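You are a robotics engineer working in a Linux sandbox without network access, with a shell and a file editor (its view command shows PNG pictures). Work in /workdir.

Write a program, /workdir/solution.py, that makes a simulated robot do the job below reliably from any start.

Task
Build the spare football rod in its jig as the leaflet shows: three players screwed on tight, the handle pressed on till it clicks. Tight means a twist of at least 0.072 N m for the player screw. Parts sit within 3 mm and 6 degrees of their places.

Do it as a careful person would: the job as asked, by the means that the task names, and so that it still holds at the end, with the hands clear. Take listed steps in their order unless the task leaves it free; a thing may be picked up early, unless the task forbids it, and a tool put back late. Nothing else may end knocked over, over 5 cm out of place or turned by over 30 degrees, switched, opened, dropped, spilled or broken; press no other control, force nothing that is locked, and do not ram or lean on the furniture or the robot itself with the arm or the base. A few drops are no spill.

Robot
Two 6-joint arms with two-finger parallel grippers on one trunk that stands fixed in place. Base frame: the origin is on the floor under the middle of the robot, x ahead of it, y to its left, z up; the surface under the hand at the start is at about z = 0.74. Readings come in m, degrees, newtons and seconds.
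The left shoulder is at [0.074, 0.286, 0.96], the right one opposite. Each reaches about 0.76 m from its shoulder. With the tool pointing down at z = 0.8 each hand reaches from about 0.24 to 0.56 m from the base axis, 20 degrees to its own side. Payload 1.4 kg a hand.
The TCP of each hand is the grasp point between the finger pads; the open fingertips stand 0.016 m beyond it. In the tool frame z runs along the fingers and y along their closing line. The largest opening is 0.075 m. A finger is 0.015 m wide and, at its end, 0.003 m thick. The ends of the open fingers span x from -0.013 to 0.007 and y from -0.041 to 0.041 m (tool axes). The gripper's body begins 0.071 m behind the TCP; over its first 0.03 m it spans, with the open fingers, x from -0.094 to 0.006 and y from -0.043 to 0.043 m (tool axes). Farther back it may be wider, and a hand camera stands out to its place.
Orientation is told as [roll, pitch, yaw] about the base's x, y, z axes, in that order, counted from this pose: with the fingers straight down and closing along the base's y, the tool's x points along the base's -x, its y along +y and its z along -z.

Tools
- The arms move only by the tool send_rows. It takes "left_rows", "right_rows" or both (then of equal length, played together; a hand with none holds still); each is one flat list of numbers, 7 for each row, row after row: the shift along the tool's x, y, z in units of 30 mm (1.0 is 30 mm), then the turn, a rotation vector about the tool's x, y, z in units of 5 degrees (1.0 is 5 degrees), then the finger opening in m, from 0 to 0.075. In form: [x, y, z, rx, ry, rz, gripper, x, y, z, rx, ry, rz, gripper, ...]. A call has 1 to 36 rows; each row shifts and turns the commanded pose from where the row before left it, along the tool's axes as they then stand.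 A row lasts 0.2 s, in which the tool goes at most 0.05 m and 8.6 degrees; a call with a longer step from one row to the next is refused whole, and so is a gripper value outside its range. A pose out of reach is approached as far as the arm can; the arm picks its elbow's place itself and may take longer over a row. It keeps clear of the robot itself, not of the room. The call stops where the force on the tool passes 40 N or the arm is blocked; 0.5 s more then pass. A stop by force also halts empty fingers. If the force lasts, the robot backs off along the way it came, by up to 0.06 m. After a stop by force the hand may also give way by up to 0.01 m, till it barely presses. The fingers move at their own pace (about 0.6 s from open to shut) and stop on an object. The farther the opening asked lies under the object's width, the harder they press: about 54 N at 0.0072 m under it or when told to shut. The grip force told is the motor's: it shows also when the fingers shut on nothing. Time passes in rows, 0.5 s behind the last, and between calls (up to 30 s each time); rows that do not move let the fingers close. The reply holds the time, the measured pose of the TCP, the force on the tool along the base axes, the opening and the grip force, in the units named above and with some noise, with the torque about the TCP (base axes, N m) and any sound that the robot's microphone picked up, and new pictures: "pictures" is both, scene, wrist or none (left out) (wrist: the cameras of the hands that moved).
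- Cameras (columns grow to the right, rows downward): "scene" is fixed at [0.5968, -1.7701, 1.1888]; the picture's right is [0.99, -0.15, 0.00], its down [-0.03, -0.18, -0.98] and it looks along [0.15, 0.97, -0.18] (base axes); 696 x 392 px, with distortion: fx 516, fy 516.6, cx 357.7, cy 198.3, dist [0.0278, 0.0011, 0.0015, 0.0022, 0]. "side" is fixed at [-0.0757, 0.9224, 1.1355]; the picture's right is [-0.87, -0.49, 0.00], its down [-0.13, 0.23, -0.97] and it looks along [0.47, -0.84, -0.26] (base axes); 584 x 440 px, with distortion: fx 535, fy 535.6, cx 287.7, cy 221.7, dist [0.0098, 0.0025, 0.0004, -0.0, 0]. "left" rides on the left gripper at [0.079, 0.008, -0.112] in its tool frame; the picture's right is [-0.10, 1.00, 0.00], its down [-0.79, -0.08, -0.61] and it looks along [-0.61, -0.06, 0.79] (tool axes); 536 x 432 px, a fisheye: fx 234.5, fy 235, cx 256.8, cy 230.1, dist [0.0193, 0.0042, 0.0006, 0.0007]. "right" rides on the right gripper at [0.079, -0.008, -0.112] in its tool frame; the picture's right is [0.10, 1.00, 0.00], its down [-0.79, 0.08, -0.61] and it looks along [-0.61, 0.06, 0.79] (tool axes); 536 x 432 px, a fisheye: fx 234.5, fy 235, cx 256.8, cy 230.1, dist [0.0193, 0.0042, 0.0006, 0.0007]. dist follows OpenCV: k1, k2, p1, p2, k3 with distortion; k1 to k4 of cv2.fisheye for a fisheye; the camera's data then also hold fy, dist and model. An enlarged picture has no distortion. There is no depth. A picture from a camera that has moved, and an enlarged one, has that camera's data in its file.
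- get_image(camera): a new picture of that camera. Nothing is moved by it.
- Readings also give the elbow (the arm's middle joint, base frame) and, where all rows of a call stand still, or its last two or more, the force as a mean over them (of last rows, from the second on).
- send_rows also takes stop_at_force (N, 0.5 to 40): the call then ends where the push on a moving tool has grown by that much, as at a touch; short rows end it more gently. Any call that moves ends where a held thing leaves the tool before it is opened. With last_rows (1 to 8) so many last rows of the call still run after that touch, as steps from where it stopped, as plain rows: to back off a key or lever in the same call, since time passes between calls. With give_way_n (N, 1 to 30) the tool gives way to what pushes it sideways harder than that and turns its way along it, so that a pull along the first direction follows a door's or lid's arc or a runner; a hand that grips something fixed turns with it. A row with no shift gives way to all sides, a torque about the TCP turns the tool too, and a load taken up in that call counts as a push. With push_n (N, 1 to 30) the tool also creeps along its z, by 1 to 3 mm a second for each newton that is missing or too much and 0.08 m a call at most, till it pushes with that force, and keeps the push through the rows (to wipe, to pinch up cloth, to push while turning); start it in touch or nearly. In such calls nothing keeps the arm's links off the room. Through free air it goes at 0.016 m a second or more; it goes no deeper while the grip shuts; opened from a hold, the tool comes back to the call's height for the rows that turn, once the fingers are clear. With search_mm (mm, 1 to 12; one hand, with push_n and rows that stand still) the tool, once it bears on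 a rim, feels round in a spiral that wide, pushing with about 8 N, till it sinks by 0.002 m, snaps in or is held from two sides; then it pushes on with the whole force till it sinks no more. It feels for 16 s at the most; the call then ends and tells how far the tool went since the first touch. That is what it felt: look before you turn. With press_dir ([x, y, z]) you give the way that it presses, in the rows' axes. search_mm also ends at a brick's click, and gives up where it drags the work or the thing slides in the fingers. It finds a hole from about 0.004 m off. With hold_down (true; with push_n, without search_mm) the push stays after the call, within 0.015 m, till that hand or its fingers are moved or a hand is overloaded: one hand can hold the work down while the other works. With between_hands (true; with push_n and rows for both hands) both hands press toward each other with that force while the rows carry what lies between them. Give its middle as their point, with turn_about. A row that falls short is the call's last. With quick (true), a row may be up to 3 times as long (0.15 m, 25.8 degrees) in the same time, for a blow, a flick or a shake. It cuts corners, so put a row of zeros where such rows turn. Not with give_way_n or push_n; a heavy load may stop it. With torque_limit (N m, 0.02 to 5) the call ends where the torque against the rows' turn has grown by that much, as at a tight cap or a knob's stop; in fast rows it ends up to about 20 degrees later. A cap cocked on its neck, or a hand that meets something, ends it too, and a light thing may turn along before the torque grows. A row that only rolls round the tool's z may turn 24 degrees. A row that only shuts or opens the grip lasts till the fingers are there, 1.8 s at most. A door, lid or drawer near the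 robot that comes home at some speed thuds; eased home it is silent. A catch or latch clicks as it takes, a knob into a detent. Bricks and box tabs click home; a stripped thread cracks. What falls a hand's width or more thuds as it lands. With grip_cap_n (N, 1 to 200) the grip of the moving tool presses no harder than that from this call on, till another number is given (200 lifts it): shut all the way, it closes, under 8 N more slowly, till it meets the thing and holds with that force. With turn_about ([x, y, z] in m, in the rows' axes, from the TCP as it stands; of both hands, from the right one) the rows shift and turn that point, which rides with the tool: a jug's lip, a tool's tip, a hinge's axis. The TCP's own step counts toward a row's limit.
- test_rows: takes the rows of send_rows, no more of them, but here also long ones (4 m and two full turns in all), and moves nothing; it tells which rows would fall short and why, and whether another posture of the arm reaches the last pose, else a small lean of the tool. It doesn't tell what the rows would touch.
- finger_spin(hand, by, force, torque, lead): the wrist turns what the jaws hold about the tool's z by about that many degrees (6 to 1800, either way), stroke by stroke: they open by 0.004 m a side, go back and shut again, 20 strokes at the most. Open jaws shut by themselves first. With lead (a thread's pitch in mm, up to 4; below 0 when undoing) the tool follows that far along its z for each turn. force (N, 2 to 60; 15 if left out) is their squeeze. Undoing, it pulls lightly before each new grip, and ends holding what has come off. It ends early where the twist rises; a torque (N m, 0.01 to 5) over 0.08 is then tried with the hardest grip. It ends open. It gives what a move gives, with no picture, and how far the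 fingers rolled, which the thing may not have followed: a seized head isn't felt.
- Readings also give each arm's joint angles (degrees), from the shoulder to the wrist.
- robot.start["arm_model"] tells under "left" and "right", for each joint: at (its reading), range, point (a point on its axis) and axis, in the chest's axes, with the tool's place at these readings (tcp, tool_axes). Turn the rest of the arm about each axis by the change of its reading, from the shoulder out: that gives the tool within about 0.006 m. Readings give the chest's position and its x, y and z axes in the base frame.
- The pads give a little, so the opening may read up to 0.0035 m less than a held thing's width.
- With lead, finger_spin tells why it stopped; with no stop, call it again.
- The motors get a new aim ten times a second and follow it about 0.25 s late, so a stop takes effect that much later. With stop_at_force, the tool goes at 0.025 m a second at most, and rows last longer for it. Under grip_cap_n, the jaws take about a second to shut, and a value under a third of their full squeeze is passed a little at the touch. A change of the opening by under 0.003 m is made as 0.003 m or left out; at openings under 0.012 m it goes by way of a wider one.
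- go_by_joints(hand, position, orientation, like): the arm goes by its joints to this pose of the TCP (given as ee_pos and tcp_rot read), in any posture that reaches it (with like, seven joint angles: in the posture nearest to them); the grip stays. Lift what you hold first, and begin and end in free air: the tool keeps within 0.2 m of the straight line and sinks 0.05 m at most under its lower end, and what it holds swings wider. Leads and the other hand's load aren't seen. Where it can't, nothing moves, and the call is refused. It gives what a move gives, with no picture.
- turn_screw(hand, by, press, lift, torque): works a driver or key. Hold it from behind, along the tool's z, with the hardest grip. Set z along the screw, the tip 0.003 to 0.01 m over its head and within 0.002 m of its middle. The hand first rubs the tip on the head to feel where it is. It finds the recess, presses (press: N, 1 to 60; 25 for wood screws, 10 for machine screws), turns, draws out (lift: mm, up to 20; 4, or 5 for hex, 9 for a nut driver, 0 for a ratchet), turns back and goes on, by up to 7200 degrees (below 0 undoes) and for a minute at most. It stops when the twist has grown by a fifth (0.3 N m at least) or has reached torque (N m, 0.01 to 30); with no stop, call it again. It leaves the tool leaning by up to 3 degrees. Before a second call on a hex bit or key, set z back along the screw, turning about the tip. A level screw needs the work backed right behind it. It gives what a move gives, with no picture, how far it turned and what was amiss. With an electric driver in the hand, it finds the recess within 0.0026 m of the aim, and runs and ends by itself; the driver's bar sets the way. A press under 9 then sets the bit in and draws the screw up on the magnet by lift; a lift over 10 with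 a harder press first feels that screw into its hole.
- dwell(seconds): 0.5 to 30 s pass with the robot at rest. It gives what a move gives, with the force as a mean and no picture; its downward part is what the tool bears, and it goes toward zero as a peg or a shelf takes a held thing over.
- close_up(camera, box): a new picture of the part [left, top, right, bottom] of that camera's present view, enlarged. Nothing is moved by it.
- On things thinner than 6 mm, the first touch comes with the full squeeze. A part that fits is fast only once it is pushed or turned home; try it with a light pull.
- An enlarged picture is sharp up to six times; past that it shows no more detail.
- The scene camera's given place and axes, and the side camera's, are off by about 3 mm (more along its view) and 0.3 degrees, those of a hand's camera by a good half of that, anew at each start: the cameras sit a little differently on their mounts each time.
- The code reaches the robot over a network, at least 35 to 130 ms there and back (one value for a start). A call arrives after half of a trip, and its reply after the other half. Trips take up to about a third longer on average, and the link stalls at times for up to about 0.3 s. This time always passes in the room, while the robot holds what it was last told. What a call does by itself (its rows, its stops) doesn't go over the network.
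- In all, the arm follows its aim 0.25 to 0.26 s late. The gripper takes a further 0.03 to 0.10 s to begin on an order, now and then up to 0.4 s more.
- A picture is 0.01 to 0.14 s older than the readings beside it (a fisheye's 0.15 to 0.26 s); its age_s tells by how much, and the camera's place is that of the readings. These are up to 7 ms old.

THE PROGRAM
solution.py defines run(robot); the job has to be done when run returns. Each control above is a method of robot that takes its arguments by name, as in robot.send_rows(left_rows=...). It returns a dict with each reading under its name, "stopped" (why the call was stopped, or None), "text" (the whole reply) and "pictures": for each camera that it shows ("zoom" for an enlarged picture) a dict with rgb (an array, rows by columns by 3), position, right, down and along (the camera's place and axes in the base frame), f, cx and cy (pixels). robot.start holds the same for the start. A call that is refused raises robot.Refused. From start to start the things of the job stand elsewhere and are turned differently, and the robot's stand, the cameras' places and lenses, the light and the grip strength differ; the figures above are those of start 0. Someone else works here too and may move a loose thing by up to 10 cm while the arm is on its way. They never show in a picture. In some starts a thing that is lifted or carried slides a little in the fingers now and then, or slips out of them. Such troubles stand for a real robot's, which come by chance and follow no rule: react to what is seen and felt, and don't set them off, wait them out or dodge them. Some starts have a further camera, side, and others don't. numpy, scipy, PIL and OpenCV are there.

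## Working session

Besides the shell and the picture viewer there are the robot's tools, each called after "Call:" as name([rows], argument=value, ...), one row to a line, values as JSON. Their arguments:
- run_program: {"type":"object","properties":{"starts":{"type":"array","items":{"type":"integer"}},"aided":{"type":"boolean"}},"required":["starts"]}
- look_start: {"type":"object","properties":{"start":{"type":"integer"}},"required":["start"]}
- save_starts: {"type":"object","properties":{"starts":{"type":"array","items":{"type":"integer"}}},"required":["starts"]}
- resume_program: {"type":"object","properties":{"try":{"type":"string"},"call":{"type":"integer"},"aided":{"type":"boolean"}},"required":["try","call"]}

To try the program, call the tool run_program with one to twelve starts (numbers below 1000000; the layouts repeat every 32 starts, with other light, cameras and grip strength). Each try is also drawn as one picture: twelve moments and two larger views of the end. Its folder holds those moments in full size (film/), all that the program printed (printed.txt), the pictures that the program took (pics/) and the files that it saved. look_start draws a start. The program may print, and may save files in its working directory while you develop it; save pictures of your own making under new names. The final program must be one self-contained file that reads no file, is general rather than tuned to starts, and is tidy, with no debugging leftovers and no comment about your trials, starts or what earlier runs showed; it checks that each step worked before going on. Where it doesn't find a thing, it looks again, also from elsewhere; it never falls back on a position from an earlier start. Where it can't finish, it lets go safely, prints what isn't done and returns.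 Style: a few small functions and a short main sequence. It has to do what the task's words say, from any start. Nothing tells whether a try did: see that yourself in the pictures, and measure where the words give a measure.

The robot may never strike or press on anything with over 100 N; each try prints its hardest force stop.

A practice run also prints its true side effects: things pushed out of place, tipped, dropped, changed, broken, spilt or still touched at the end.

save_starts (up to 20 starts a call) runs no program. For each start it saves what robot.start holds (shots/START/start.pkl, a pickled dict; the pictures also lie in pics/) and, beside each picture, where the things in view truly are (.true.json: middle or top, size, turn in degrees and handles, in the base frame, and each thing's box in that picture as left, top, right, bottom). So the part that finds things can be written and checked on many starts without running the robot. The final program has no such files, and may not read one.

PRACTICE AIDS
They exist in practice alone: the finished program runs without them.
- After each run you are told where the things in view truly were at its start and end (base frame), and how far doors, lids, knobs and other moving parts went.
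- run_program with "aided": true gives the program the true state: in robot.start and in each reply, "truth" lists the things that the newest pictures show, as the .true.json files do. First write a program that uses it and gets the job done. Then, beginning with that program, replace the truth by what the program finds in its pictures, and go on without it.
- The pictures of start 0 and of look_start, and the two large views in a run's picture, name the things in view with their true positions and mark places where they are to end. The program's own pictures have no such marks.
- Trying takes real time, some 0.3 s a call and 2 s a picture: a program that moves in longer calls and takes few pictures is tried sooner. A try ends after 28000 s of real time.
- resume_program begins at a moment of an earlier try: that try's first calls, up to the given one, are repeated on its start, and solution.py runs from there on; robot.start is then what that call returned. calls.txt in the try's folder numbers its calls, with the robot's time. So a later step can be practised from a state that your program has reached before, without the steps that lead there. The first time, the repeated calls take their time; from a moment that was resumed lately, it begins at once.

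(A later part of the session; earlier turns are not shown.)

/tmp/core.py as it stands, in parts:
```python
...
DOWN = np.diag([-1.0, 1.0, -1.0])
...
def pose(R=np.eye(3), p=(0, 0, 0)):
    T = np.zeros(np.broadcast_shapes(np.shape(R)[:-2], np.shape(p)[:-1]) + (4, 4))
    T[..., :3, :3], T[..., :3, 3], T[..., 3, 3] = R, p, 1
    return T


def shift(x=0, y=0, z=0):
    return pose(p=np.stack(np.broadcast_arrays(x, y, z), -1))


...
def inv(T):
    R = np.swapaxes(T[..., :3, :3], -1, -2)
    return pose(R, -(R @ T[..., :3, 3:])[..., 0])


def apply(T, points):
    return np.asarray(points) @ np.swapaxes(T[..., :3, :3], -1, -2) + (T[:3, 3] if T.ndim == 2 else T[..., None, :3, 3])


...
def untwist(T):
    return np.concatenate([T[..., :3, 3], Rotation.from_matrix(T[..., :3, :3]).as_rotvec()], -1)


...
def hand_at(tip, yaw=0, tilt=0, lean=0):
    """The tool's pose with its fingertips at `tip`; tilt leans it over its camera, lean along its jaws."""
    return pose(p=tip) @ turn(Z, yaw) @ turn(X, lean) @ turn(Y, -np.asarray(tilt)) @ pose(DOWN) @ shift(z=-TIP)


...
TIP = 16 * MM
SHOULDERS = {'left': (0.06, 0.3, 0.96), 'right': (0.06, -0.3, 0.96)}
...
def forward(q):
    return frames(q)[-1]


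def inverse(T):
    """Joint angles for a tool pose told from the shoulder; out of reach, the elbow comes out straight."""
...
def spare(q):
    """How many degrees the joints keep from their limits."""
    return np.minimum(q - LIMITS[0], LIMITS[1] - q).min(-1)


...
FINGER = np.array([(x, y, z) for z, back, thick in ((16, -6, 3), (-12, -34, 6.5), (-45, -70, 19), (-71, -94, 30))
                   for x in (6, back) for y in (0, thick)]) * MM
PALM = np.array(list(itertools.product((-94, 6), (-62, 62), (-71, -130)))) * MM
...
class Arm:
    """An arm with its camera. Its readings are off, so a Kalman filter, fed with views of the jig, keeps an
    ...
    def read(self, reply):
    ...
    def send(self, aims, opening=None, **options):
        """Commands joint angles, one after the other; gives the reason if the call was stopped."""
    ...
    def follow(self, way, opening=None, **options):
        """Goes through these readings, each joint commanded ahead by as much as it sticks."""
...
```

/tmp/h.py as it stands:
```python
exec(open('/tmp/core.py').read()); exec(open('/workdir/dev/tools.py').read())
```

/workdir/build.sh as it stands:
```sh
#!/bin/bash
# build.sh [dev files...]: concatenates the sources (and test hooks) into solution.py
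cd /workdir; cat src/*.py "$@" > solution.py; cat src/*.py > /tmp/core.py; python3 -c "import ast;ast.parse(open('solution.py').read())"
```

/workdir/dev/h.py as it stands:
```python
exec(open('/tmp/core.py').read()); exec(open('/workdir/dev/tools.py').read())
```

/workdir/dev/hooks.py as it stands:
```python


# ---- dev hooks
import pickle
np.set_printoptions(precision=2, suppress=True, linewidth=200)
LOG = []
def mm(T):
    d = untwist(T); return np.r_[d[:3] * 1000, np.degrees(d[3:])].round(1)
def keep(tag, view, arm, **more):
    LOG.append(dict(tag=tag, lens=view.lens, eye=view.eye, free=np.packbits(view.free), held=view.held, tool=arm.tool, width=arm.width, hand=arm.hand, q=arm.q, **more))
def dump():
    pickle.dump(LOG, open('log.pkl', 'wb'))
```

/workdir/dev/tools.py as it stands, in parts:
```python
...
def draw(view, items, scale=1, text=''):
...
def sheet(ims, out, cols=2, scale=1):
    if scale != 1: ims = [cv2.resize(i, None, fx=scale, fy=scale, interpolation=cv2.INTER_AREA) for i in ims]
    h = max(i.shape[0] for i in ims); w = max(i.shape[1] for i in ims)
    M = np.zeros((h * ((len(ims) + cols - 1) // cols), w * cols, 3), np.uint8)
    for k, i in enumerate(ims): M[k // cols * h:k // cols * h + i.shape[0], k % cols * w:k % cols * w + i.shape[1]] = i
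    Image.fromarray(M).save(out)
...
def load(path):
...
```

Call:
run_program(starts=[1], aided=true)

```text
start 1: the program ran to its end; ended at 398 s after 148 calls; force stops 0; side effects: none; picture: runs/008_start1/film.png
truly, at the start (base frame, m): drilled steel rod middle [0.632, 0.296, 0.762], turned 95.0 degrees; player back half middle [0.354, 0.423, 0.749], turned 157.0 degrees; player front half middle [0.304, -0.02, 0.747], turned 162.0 degrees; player back half middle [0.333, 0.276, 0.749], turned -153.0 degrees; player front half middle [0.382, -0.03, 0.747], turned 179.0 degrees; player back half middle [0.355, 0.115, 0.749], turned -135.0 degrees; player front half middle [0.355, -0.252, 0.747], turned -176.0 degrees; player screw middle [0.316, -0.123, 0.743], turned -150.0 degrees; rod handle middle [0.528, -0.181, 0.756], turned -71.0 degrees; screw block middle [0.435, -0.14, 0.75], turned -90.0 degrees; electric cross screwdriver middle [0.55, -0.291, 0.899], turned 0.0 degrees; way bar (green end pushed in: it drives in; red: o middle [0.55, -0.296, 0.848], slid to 0.005 (shut -0.005, open 0.005); electric cross screwdriver shaft middle [0.55, -0.29, 0.795], turned to -0.0 degrees (shut 0.0, open 360.0); rod rest middle [0.632, 0.296, 0.751], turned -85.0 degrees; tool block middle [0.55, -0.29, 0.775], turned 0.0 degrees
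truly, at the end (base frame, m): drilled steel rod middle [0.632, 0.296, 0.762], turned 95.0 degrees; player back half middle [0.354, 0.423, 0.749], turned 157.0 degrees; player front half middle [0.304, -0.02, 0.747], turned 162.0 degrees; player back half middle [0.333, 0.276, 0.749], turned -153.0 degrees; player front half middle [0.382, -0.03, 0.747], turned 179.0 degrees; player back half middle [0.355, 0.115, 0.749], turned -135.0 degrees; player front half middle [0.355, -0.252, 0.747], turned -176.0 degrees; player screw middle [0.599, -0.102, 0.743], turned 177.0 degrees; player screw middle [0.578, -0.019, 0.743], turned 26.0 degrees; player screw middle [0.316, -0.123, 0.743], turned -150.0 degrees; rod handle middle [0.528, -0.181, 0.756], turned -71.0 degrees; rod rest middle [0.632, 0.296, 0.751], turned -85.0 degrees; screw block middle [0.435, -0.14, 0.75], turned -90.0 degrees; spare rod leaflet middle [0.805, 0.201, 0.873], turned -91.0 degrees; electric cross screwdriver middle [0.55, -0.291, 0.899], turned 0.0 degrees; way bar (green end pushed in: it drives in; red: o middle [0.55, -0.296, 0.848], slid to 0.005 (shut -0.005, open 0.005)
truly, parts that move: way bar (green end pushed in: it drives in; red: o slides from -5 (shut) to 5 (open) mm: 5 at the start, 5 to 5 on the way, 5 at the end; electric cross screwdriver shaft turns from 0 (shut) to 360 (open) degrees: -0 at the start, -0 to -0 on the way, -0 at the end
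up [ 0.   -1.04 -1.57  2.61  0.    0.  ]
up3 mean [0.61 0.22 3.27] sd [0.57 0.94 1.38] q [-0.03 -0.32 -0.31  0.43  0.18 -0.03] [0.12 0.21 0.18 0.16 0.1  0.09]
B1 mean [1.78 0.42 5.63] sd [0.97 0.63 1.4 ] q [ 0.03 -0.64 -0.3   0.24  0.1  -0.04] [0.08 0.16 0.23 0.3  0.11 0.12]
B4 mean [ 0.66 -0.32  4.45] sd [0.46 0.64 0.66] q [-0.09 -0.67 -0.01  0.1   0.15 -0.08] [0.07 0.1  0.12 0.15 0.09 0.16]
B10 mean [-0.02  1.49  3.63] sd [0.52 1.62 1.03] q [ 0.12 -0.65  0.13  0.08  0.23 -0.04] [0.16 0.16 0.13 0.09 0.21 0.16]
dither mean [-3.06  4.24 -2.27] sd [0.88 0.68 0.73] q [ 0.51 -0.19  0.72 -0.21  0.1   0.31] [0.1  0.18 0.27 0.23 0.06 0.1 ]
dither2 mean [-3.44  4.52 -2.55] sd [0.77 0.52 0.77] q [ 0.59 -0.12  0.65 -0.04  0.01  0.31] [0.08 0.16 0.18 0.16 0.1  0.12]
up [ 0.   -1.76 -1.12  2.89  0.    0.  ]
up3 mean [0.47 4.31 3.95] sd [1.01 0.6  0.73] q [ 0.43 -0.85  0.18  0.44  0.26  0.2 ] [0.07 0.1  0.22 0.29 0.19 0.15]
B1 mean [1.69 3.03 6.47] sd [0.61 0.67 0.9 ] q [ 0.36 -1.01  0.14  0.06  0.18  0.13] [0.11 0.12 0.14 0.25 0.18 0.15]
B4 mean [0.75 4.15 4.84] sd [0.49 0.74 0.79] q [ 0.52 -0.94  0.24  0.25  0.    0.18] [0.08 0.1  0.16 0.21 0.22 0.11]
B10 mean [1.82 6.26 3.04] sd [0.85 1.3  0.81] q [ 0.98 -0.54 -0.04  0.47 -0.46  0.23] [0.27 0.23 0.27 0.33 0.27 0.1 ]
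dither mean [ 0.88  9.66 -4.46] sd [0.75 0.55 0.62] q [ 1.64  0.44 -0.07  0.67 -1.26  0.48] [0.07 0.13 0.17 0.23 0.16 0.07]
dither2 mean [-0.28 10.94 -3.51] sd [1.15 0.8  0.97] q [ 1.77  0.05  0.01  1.2  -1.35  0.69] [0.07 0.33 0.19 0.33 0.1  0.15]
```

```bash
cd /workdir && ls runs/008_start1; sed -n '1,8p;42,43p' runs/008_start1/calls.txt | cut -c1-400
cat > dev/e5.py <<'EOF'

def run(robot):
    L = Arm(robot, 'left')
    a = L
    a.follow(np.linspace(a.q, [20, 25, 100, 35, 0, 0.0], 20)[1:])
    def rows(r, n, tag):
        T = a.told
        for k in range(n):
            a.read(robot.send_rows(left_rows=np.c_[r, np.full(len(r), 0.075)].ravel().tolist()))
        print(tag, mm(inv(T) @ a.told))
    for v in (0.0044, -0.0044, 0.0144, -0.0144):
        rows([[0, v, 0, 0, 0, 0]] * 36, 4, 'y %g expect %g' % (v, v * 144 * 30))
    for v in (0.0044, -0.0044, 0.0144, -0.0144):
        rows([[0, 0, 0, 0, 0, v]] * 36, 4, 'rz %g expect %g' % (v, v * 144 * 5))
    rows([[0.5, 0, 0, 0, 0, 1], [-0.5 * np.cos(np.radians(5)), 0.5 * np.sin(np.radians(5)), 0, 0, 0, -1]] * 8, 2, 'loop')
    rows([[0.5, 0, 0, 0, 0, 1]] + [[0] * 6] * 3 + [[-0.5 * np.cos(np.radians(5)), 0.5 * np.sin(np.radians(5)), 0, 0, 0, -1]] + [[0] * 6] * 3, 16, 'loop slow')
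    print(robot.test_rows(left_rows=[0.0144, 0, 0, 0, 0, 0, 0.075] * 3)['text'])
EOF
./build.sh dev/hooks.py dev/e5.py
```

```text
calls.txt
film
film.png
pics
printed.txt
solution.py
1 4.4 s send_rows
2 4.7 s get_image
3 9.4 s send_rows
4 11.2 s send_rows
5 13.0 s send_rows
6 14.8 s send_rows
7 16.6 s send_rows
8 18.4 s send_rows
42 81.9 s send_rows
43 85.1 s send_rows
```

Call:
run_program(starts=[1], aided=true)

```text
start 1: the program ran to its end; ended at 297 s after 52 calls; force stops 0; side effects: none; picture: runs/009_start1/film.png
truly, at the start (base frame, m): drilled steel rod middle [0.632, 0.296, 0.762], turned 95.0 degrees; player back half middle [0.354, 0.423, 0.749], turned 157.0 degrees; player front half middle [0.304, -0.02, 0.747], turned 162.0 degrees; player back half middle [0.333, 0.276, 0.749], turned -153.0 degrees; player front half middle [0.382, -0.03, 0.747], turned 179.0 degrees; player back half middle [0.355, 0.115, 0.749], turned -135.0 degrees; player front half middle [0.355, -0.252, 0.747], turned -176.0 degrees; player screw middle [0.316, -0.123, 0.743], turned -150.0 degrees; rod handle middle [0.528, -0.181, 0.756], turned -71.0 degrees; screw block middle [0.435, -0.14, 0.75], turned -90.0 degrees; electric cross screwdriver middle [0.55, -0.291, 0.899], turned 0.0 degrees; way bar (green end pushed in: it drives in; red: o middle [0.55, -0.296, 0.848], slid to 0.005 (shut -0.005, open 0.005); electric cross screwdriver shaft middle [0.55, -0.29, 0.795], turned to -0.0 degrees (shut 0.0, open 360.0); rod rest middle [0.632, 0.296, 0.751], turned -85.0 degrees; tool block middle [0.55, -0.29, 0.775], turned 0.0 degrees
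truly, at the end (base frame, m): drilled steel rod middle [0.632, 0.296, 0.762], turned 95.0 degrees; player back half middle [0.354, 0.423, 0.749], turned 157.0 degrees; player front half middle [0.304, -0.02, 0.747], turned 162.0 degrees; player back half middle [0.333, 0.276, 0.749], turned -153.0 degrees; player front half middle [0.382, -0.03, 0.747], turned 179.0 degrees; player back half middle [0.355, 0.115, 0.749], turned -135.0 degrees; player front half middle [0.355, -0.252, 0.747], turned -176.0 degrees; player screw middle [0.316, -0.123, 0.743], turned -150.0 degrees; rod handle middle [0.528, -0.181, 0.756], turned -71.0 degrees; cross screwdriver middle [0.48, 0.545, 0.755], turned 0.0 degrees; rod rest middle [0.632, 0.296, 0.751], turned -85.0 degrees; screw block middle [0.435, -0.14, 0.75], turned -90.0 degrees; electric cross screwdriver middle [0.55, -0.291, 0.899], turned 0.0 degrees; way bar (green end pushed in: it drives in; red: o middle [0.55, -0.296, 0.848], slid to 0.005 (shut -0.005, open 0.005); electric cross screwdriver shaft middle [0.55, -0.29, 0.795], turned to -0.0 degrees (shut 0.0, open 360.0); spare rod leaflet middle [0.805, 0.201, 0.873], turned -91.0 degrees
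truly, parts that move: way bar (green end pushed in: it drives in; red: o slides from -5 (shut) to 5 (open) mm: 5 at the start, 5 to 5 on the way, 5 at the end; electric cross screwdriver shaft turns from 0 (shut) to 360 (open) degrees: -0 at the start, -0 to -0 on the way, -0 at the end
y 0.0044 expect 19.008 [ 1.1 16.   1.7 -0.4  0.3 -0.1]
y -0.0044 expect -19.008 [  0.2 -12.    0.8   0.5   0.1   0.5]
y 0.0144 expect 62.208 [ 0.9 55.4  0.4 -0.5 -0.1 -0.4]
y -0.0144 expect -62.208 [  0.4 -56.8   1.6   0.9   0.6   0.4]
rz 0.0044 expect 3.168 [ 1.4  0.3  1.3 -0.3  0.1  1.9]
rz -0.0044 expect -3.168 [ 0.9 -0.2 -0.1 -0.   0.  -1.3]
rz 0.0144 expect 10.368 [-0.4  0.  -0.5  0.2 -0.   8.4]
rz -0.0144 expect -10.368 [-0.8 -1.2 -0.2 -0.3 -0.2 -8.4]
loop [-1.5  0.8 -2.9 -0.  -0.7 -0.1]
loop slow [-0.3 -0.1 -2.5 -0.2 -0.4 -0.3]
every row is in reach
```

```bash
cd /workdir && cat > dev/e5.py <<'EOF'

def run(robot):
    L = Arm(robot, 'left')
    a = L
    a.follow(np.linspace(a.q, [20, 25, 100, 35, 0, 0.0], 20)[1:])
    def rows(r, n, tag):
        for k in range(n + 1):
            a.read(robot.send_rows(left_rows=np.c_[r, np.full(len(r), 0.075)].ravel().tolist()))
            if k == 0: T = a.told
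        print(tag, mm(inv(T) @ a.told))
    def cyc(v):
        v = np.array(v, float)
        return ([v * 10] + [-v] * 10) * 3
    rows(cyc([0, .1, 0, 0, 0, 0]), 8, 'exact')
    rows(cyc([0, .0604, 0, 0, 0, 0]), 8, '3dec -> 2.9')
    rows(cyc([0, .064, 0, 0, 0, 0]), 8, '2dec -> 29')
    rows(cyc([0, 0, 0, 0, 0, .1]), 8, 'exact r')
    rows(cyc([0, 0, 0, 0, 0, .0604]), 8, '3dec r')
    q0 = np.array([20, 25, 100, 35, 0, 0.0])
    print(robot.go_by_joints(hand='left', position=(forward(q0)[:3, 3] + SHOULDERS['left']).tolist(), orientation=Rotation.from_matrix(forward(q0)[:3, :3] @ DOWN).as_euler('xyz', degrees=True).tolist())['text'][:200])
    a.aim = q0
    B = np.array([-1.5, -1.5, -1.5, 2.6, 1.5, 1.5])
    for k in range(8):
        a.send(q0 + np.array([B * k / 10 for k in range(10, -1, -1)] * 3))
        print(mm(inv(forward(q0)) @ forward(a.q)))
EOF
./build.sh dev/hooks.py dev/e5.py
```

```text
(no output)
```

Call:
run_program(starts=[1], aided=true)

```text
start 1: the program ran to its end; ended at 388 s after 55 calls; force stops 0; side effects: none; picture: runs/010_start1/film.png
truly, at the start (base frame, m): drilled steel rod middle [0.632, 0.296, 0.762], turned 95.0 degrees; player back half middle [0.354, 0.423, 0.749], turned 157.0 degrees; player front half middle [0.304, -0.02, 0.747], turned 162.0 degrees; player back half middle [0.333, 0.276, 0.749], turned -153.0 degrees; player front half middle [0.382, -0.03, 0.747], turned 179.0 degrees; player back half middle [0.355, 0.115, 0.749], turned -135.0 degrees; player front half middle [0.355, -0.252, 0.747], turned -176.0 degrees; player screw middle [0.316, -0.123, 0.743], turned -150.0 degrees; rod handle middle [0.528, -0.181, 0.756], turned -71.0 degrees; screw block middle [0.435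, -0.14, 0.75], turned -90.0 degrees; electric cross screwdriver middle [0.55, -0.291, 0.899], turned 0.0 degrees; way bar (green end pushed in: it drives in; red: o middle [0.55, -0.296, 0.848], slid to 0.005 (shut -0.005, open 0.005); electric cross screwdriver shaft middle [0.55, -0.29, 0.795], turned to -0.0 degrees (shut 0.0, open 360.0); rod rest middle [0.632, 0.296, 0.751], turned -85.0 degrees; tool block middle [0.55, -0.29, 0.775], turned 0.0 degrees
truly, at the end (base frame, m): drilled steel rod middle [0.632, 0.296, 0.762], turned 95.0 degrees; player back half middle [0.354, 0.423, 0.749], turned 157.0 degrees; player front half middle [0.304, -0.02, 0.747], turned 162.0 degrees; player back half middle [0.333, 0.276, 0.749], turned -153.0 degrees; player front half middle [0.382, -0.03, 0.747], turned 179.0 degrees; player back half middle [0.355, 0.115, 0.749], turned -135.0 degrees; player front half middle [0.355, -0.252, 0.747], turned -176.0 degrees; player screw middle [0.316, -0.123, 0.743], turned -150.0 degrees; rod handle middle [0.528, -0.181, 0.756], turned -71.0 degrees; cross screwdriver middle [0.48, 0.545, 0.755], turned 0.0 degrees; rod rest middle [0.632, 0.296, 0.751], turned -85.0 degrees; screw block middle [0.435, -0.14, 0.75], turned -90.0 degrees; electric cross screwdriver middle [0.55, -0.291, 0.899], turned 0.0 degrees; way bar (green end pushed in: it drives in; red: o middle [0.55, -0.296, 0.848], slid to 0.005 (shut -0.005, open 0.005); spare rod leaflet middle [0.805, 0.201, 0.873], turned -91.0 degrees; electric cross screwdriver shaft middle [0.55, -0.29, 0.795], turned to -0.0 degrees (shut 0.0, open 360.0)
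truly, parts that move: way bar (green end pushed in: it drives in; red: o slides from -5 (shut) to 5 (open) mm: 5 at the start, 5 to 5 on the way, 5 at the end; electric cross screwdriver shaft turns from 0 (shut) to 360 (open) degrees: -0 at the start, -0 to -0 on the way, -0 at the end
exact [ 0.4 -0.5  0.9 -0.   0.2  0. ]
3dec -> 2.9 [0.2 3.2 0.3 0.  0.1 0. ]
2dec -> 29 [0.1 4.  0.3 0.  0.  0. ]
exact r [ 1.3  0.7 -0.1 -0.3  0.2  0.1]
3dec r [ 0.9 -0.1 -0.   0.1  0.2  0.6]
clock: 329.8
left_ee_pos: [0.4385, 0.4411, 0.8606]
left_tcp_rot: [0.3, -18.9, 19.8]
left_force: [-0.5, 0.3, -1.1]
left_torque: [0.03, -0.02, -0.03]
left_grip_width: 0.0752
left_grip_force: 0.1
left_jo
[-4.1  0.7 -4.2 -0.5 -0.5  0.7]
[-5.2 -0.3 -3.6 -0.4 -0.7  0.9]
[-5.3  0.1 -3.5 -0.3 -0.4  0.7]
[-6.6  0.9 -2.6 -0.3 -0.7  0.8]
[-8.1  1.  -2.9 -0.3 -0.7  0.8]
[-7.6  1.1 -1.4 -0.2 -0.7  0.4]
[-9.8  1.5 -1.9 -0.1 -0.8  0.7]
[-10.3   1.8  -1.7  -0.2  -0.7   0.7]
```

```bash
cd /workdir
python3 - <<'EOF'
exec(open('/workdir/dev/h.py').read())
L=load('/workdir/runs/006_start0/log.pkl')
print([(i,r['tag'],r['hand'][0]) for i,r in enumerate(L)])
sheet([draw(r['view'],[],1,str(i)) for i,r in enumerate(L) if r['tag']!='jig'],'/tmp/a.png',7,0.42)
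EOF
```

```text
[(0, 'jig', 'l'), (1, 'jig', 'l'), (2, 'jig', 'l'), (3, 'jig', 'l'), (4, 'finger', 'l'), (5, 'finger', 'l'), (6, 'finger', 'l'), (7, 'finger', 'l'), (8, 'drilled steel rod', 'l'), (9, 'drilled steel rod', 'l'), (10, 'drilled steel rod', 'l'), (11, 'player back half', 'l'), (12, 'player back half', 'l'), (13, 'player back half', 'l'), (14, 'player back half', 'l'), (15, 'player back half', 'l'), (16, 'player back half', 'l'), (17, 'jig', 'r'), (18, 'jig', 'r'), (19, 'jig', 'r'), (20, 'jig', 'r'), (21, 'finger', 'r'), (22, 'finger', 'r'), (23, 'finger', 'r'), (24, 'finger', 'r'), (25, 'player front half', 'r'), (26, 'player front half', 'r'), (27, 'player front half', 'r'), (28, 'player front half', 'r'), (29, 'player front half', 'r'), (30, 'player front half', 'r'), (31, 'player screw', 'r'), (32, 'player screw', 'r'), (33, 'player screw', 'r'), (34, 'player screw', 'r'), (35, 'player screw', 'r'), (36, 'player screw', 'r'), (37, 'rod handle', 'r'), (38, 'rod handle', 'r'), (39, 'rod handle', 'r'), (40, 'rod handle', 'r'), (41, 'rod handle', 'r')]
```

View /tmp/a.png

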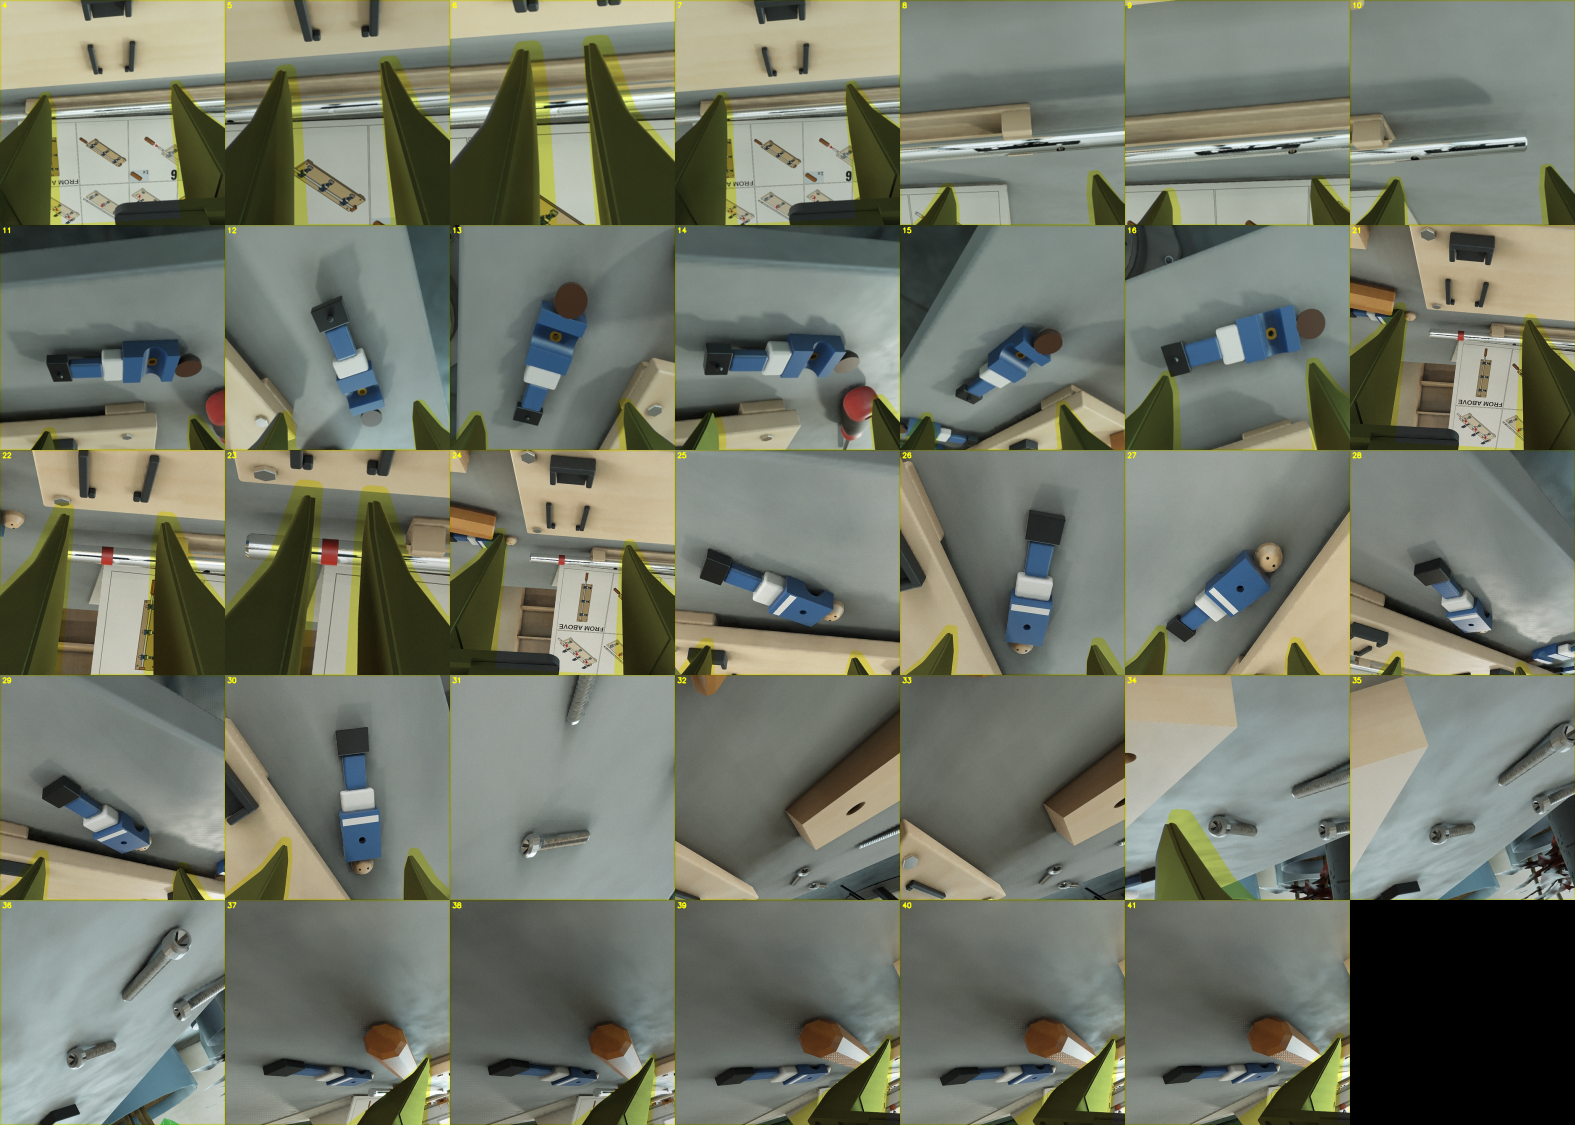

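```bash
cd /workdir && python3 - <<'EOF'
exec(open('/workdir/dev/h.py').read())
L=load('/workdir/runs/006_start0/log.pkl')
for i in range(25,42): print(i,L[i]['q'].round(1), L[i]['tool'][:3,3].round(3))
def aimed(P, dist, yaw, tilt, lean=0, ahead=0.035):
    T = hand_at((0, 0, 0), yaw, tilt, lean)
    return pose(p=P - apply(T, (ahead - dist * 0.45, 0, TIP + dist))) @ T
for vy, tilt in ((0, 35), (70, 10), (-70, 10), (35, 45), (-35, 45), (0, -5)):
    T=aimed(L[31]['P'],0.075,vy,tilt); T = shift(z=max(0, 0.02 - min(apply(T, FINGER)[:, 2].min(), apply(T, PALM)[:, 2].min()))) @ T
    print(inverse(shift(.424,.344,-.168)@T).round(1))
EOF
tail -n 50 runs/006_start0/calls.txt | head -40 | tr '\n' ';'
```

```text
25 [ 49.5   9.3 134.6   9.5 -27.2  42.2] [-0.181 -0.129  0.037]
26 [ 36.2  26.1 107.1  36.3   3.8 -35.4] [-0.135 -0.143  0.038]
27 [ 35.9  28.8 103.   49.  -11.2 104.9] [-0.135 -0.118  0.037]
28 [ 37.3  -3.7 157.8 -21.1  -2.9  -1.2] [-0.183 -0.166  0.036]
29 [ 41.4   1.7 150.5 -11.1 -10.   14.7] [-0.188 -0.154  0.026]
30 [ 36.7  52.6  69.   67.4   1.5 -21.7] [-0.115 -0.121  0.026]
31 [  6.2  28.7 110.   22.7  25.9 -45.1] [-0.045 -0.252  0.023]
32 [ 18.7  73.   29.8  82.8  26.4 -96.4] [ 0.033 -0.15   0.014]
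33 [ 19.1  75.5  27.2  82.4  26.6 -94.9] [ 0.036 -0.145  0.003]
34 [ -10.    49.7   82.7   64.4   34.3 -112.3] [-0.038 -0.346 -0.004]
35 [-11.9  64.7  54.2  85.8  41.7 -99.5] [-0.01  -0.347  0.015]
36 [-12.2  62.8  59.   84.8  41.8 -95.3] [-0.027 -0.345  0.015]
37 [-12.2  64.7  54.7  85.8  42.  -97.1] [-0.015 -0.347  0.015]
38 [-12.2  64.7  54.7  85.8  42.  -97.1] [-0.015 -0.347  0.015]
39 [-12.8  63.7  58.2  86.   44.3 -91.1] [-0.029 -0.342  0.019]
40 [-12.8  63.7  58.1  86.1  44.3 -91.2] [-0.029 -0.342  0.019]
41 [-12.8  63.6  58.3  86.1  44.2 -91.5] [-0.03  -0.342  0.019]
[ 25.8 -14.5 158.5   3.7 -14.5  21.6]
[ 16.2  12.  126.7  35.4   8.1 -53.4]
[ 16.3  13.3 124.9  41.1 -10.   86.2]
[ -1.8 -21.2 168.   -5.5  25.1 -27.9]
[ 47.1   3.3 144.1  24.8 -44.5  78.9]
[ 13.2  28.1 106.4  50.4   1.1  13.1]
110 132.2 s send_rows;111 133.0 s send_rows;112 134.2 s send_rows;113 134.5 s close_up;114 136.1 s send_rows;115 136.4 s close_up;116 137.8 s send_rows;117 138.2 s close_up;118 139.8 s send_rows;119 140.1 s close_up;120 141.7 s send_rows;121 142.1 s close_up;122 145.9 s send_rows;123 146.2 s close_up;124 152.4 s send_rows;125 152.8 s close_up;126 157.8 s send_rows;127 158.1 s close_up;128 159.5 s send_rows;129 159.9 s close_up;130 164.5 s send_rows;131 164.8 s close_up;132 170.2 s send_rows;133 170.6 s close_up;134 172.8 s send_rows;135 173.1 s close_up;136 173.9 s send_rows;137 174.7 s send_rows;138 175.0 s close_up;139 176.4 s send_rows;140 179.8 s send_rows;141 180.2 s close_up;142 181.2 s send_rows;143 183.4 s send_rows;144 183.7 s close_up;145 184.5 s send_rows;146 185.3 s send_rows;147 185.7 s close_up;148 186.5 s send_rows;149 186.8 s close_up;
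```

```bash
cd /workdir && cat > dev/e5.py <<'EOF'

def run(robot):
    L, R = Arm(robot, 'left'), Arm(robot, 'right')
    L.follow(np.linspace(L.q, [60, 0, 105, 75, 0, 0.0], 25)[1:])
    a = R
    a.follow(np.linspace(a.q, [0, 25, 100, 35, 0, 0.0], 12)[1:])
    rng = np.random.default_rng(0)
    while len(LOG) < 900:
        tip = rng.uniform((0.2, -0.6, 0.74), (0.5, 0.25, 0.9))
        T = shift(-.06, .3, -.96) @ hand_at(tip, rng.uniform(-150, 150), rng.uniform(-40, 55), rng.normal() * 8)
        q = inverse(T)
        if spare(q) < 0: continue
        way = forward(np.linspace(a.aim, q, 9))
        rows = untwist(inv(way[:-1]) @ way[1:]) / np.r_[[0.03] * 3, [np.radians(5)] * 3]
        try:
            text = robot.test_rows(right_rows=np.c_[rows, np.full(8, 0.075)].ravel().tolist())['text']
        except robot.Refused as e:
            text = 'refused ' + str(e)
        LOG.append((q, T, text))
    dump()
EOF
./build.sh dev/hooks.py dev/e5.py
```

```text
(no output)
```

Call:
run_program(starts=[1], aided=true)

```text
start 1: the program ran to its end; ended at 100 s after 902 calls; force stops 0; side effects: rod tools power was pushed out of place; picture: runs/011_start1/film.png
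truly, at the start (base frame, m): drilled steel rod middle [0.632, 0.296, 0.762], turned 95.0 degrees; player back half middle [0.354, 0.423, 0.749], turned 157.0 degrees; player front half middle [0.304, -0.02, 0.747], turned 162.0 degrees; player back half middle [0.333, 0.276, 0.749], turned -153.0 degrees; player front half middle [0.382, -0.03, 0.747], turned 179.0 degrees; player back half middle [0.355, 0.115, 0.749], turned -135.0 degrees; player front half middle [0.355, -0.252, 0.747], turned -176.0 degrees; player screw middle [0.316, -0.123, 0.743], turned -150.0 degrees; rod handle middle [0.528, -0.181, 0.756], turned -71.0 degrees; screw block middle [0.435, -0.14, 0.75], turned -90.0 degrees; electric cross screwdriver middle [0.55, -0.291, 0.899], turned 0.0 degrees; way bar (green end pushed in: it drives in; red: o middle [0.55, -0.296, 0.848], slid to 0.005 (shut -0.005, open 0.005); electric cross screwdriver shaft middle [0.55, -0.29, 0.795], turned to -0.0 degrees (shut 0.0, open 360.0); rod rest middle [0.632, 0.296, 0.751], turned -85.0 degrees; tool block middle [0.55, -0.29, 0.775], turned 0.0 degrees
truly, at the end (base frame, m): drilled steel rod middle [0.632, 0.296, 0.762], turned 95.0 degrees; player back half middle [0.354, 0.423, 0.749], turned 157.0 degrees; player front half middle [0.304, -0.02, 0.747], turned 162.0 degrees; player back half middle [0.333, 0.276, 0.749], turned -153.0 degrees; player front half middle [0.382, -0.03, 0.747], turned 179.0 degrees; player back half middle [0.355, 0.115, 0.749], turned -135.0 degrees; player front half middle [0.355, -0.252, 0.747], turned -176.0 degrees; player screw middle [0.599, -0.102, 0.743], turned 177.0 degrees; player screw middle [0.578, -0.019, 0.743], turned 26.0 degrees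; player screw middle [0.316, -0.123, 0.743], turned -150.0 degrees; rod handle middle [0.528, -0.181, 0.756], turned -71.0 degrees; way bar (green end pushed in: it drives in; red: o middle [0.563, -0.286, 0.848], slid to 0.005 (shut -0.005, open 0.005); electric cross screwdriver middle [0.559, -0.283, 0.899], turned 73.0 degrees; electric cross screwdriver shaft middle [0.556, -0.285, 0.795], turned to -146.8 degrees (shut 0.0, open 360.0); tool block middle [0.556, -0.286, 0.775], turned -6.0 degrees; screw block middle [0.435, -0.14, 0.75], turned -90.0 degrees
truly, parts that move: way bar (green end pushed in: it drives in; red: o slides from -5 (shut) to 5 (open) mm: 5 at the start, 5 to 5 on the way, 5 at the end; electric cross screwdriver shaft turns from 0 (shut) to 360 (open) degrees: -0 at the start, -146.8 to -0 on the way, -146.8 at the end
```

```bash
cd /workdir && python3 - <<'EOF'
exec(open('/workdir/dev/h.py').read())
L=pickle.load(open(sorted(glob.glob('runs/*/log.pkl'))[-1],'rb'))
bad=[l for l in L if 'every row' not in l[2]]
print(len(bad))
for l in bad[:6]: print(l[0].round(0), l[2][:400])
import re,collections
print(collections.Counter(re.sub(r'[-\d.]+','#',l[2].split('\n')[0])[:160] for l in bad).most_common(6))
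EOF
```

```text
50
[ 24.  18. 147.  26. -11. -19.] right hand would fall short: row 8 (row 8: the arm would meet the robot's body; short by 0.004 m and 1.0 degrees; no clear posture reaches the last pose from here; it does with the tool turned by [-11.0, 10.0, -2.0] degrees about the base axes)
[ 58.  12. 141.  16.  -5. -36.] right hand would fall short: row 8 (row 8: the arm would meet the robot's body; short by 0.013 m and 4.0 degrees; no clear posture reaches the last pose from here; it does with the tool turned by [-22.0, 20.0, -1.0] degrees about the base axes)
[ 78.  51.  68.  60. -46.  79.] right hand would fall short: row 8 (row 8: the arm would meet the robot's body; short by 0.033 m and 4.0 degrees; no clear posture reaches the last pose from here; it does with the tool turned by [1.0, 15.0, -2.0] degrees about the base axes)
[ -3. -71. 162.  44.  -6.   2.] right hand would fall short: row 6, 7, 8 (row 6: the arm would meet the robot's body; short by 0.022 m and 2.0 degrees; no clear posture reaches the last pose from here; it does with the tool turned by [21.0, -2.0, 21.0] degrees about the base axes)
[ -2. -21. 164.  19.  13. -20.] right hand would fall short: row 8 (row 8: the arm would meet the robot's body; short by 0.013 m and 1.0 degrees; no clear posture reaches the last pose from here; it does with the tool turned by [-5.0, 14.0, 1.0] degrees about the base axes)
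[ 68.  51.  79.  54. -10.  15.] right hand would fall short: row 8 (row 8: the arm would meet the robot's body; short by 0.006 m and 1.0 degrees; no clear posture reaches the last pose from here; it does with the tool turned by [-12.0, 9.0, -3.0] degrees about the base axes)
[("right hand would fall short: row # (row #: the arm would meet the robot's body; short by # m and # degrees; no clear posture reaches the last pose from here; it", 33), ("right hand would fall short: row #, # (row #: the arm would meet the robot's body; short by # m and # degrees; no clear posture reaches the last pose from here;", 9), ("right hand would fall short: row #, #, # (row #: the arm would meet the robot's body; short by # m and # degrees; no clear posture reaches the last pose from he", 3), ("right hand would fall short: row # (row #: the arm would meet the robot's body; short by # m and # degrees; no clear posture reaches the last pose from here)", 3), ("right hand would fall short: row #, # (row #: the arm would meet the robot's body; short by # m and # degrees; no clear posture reaches the last pose from here)", 2)]
```

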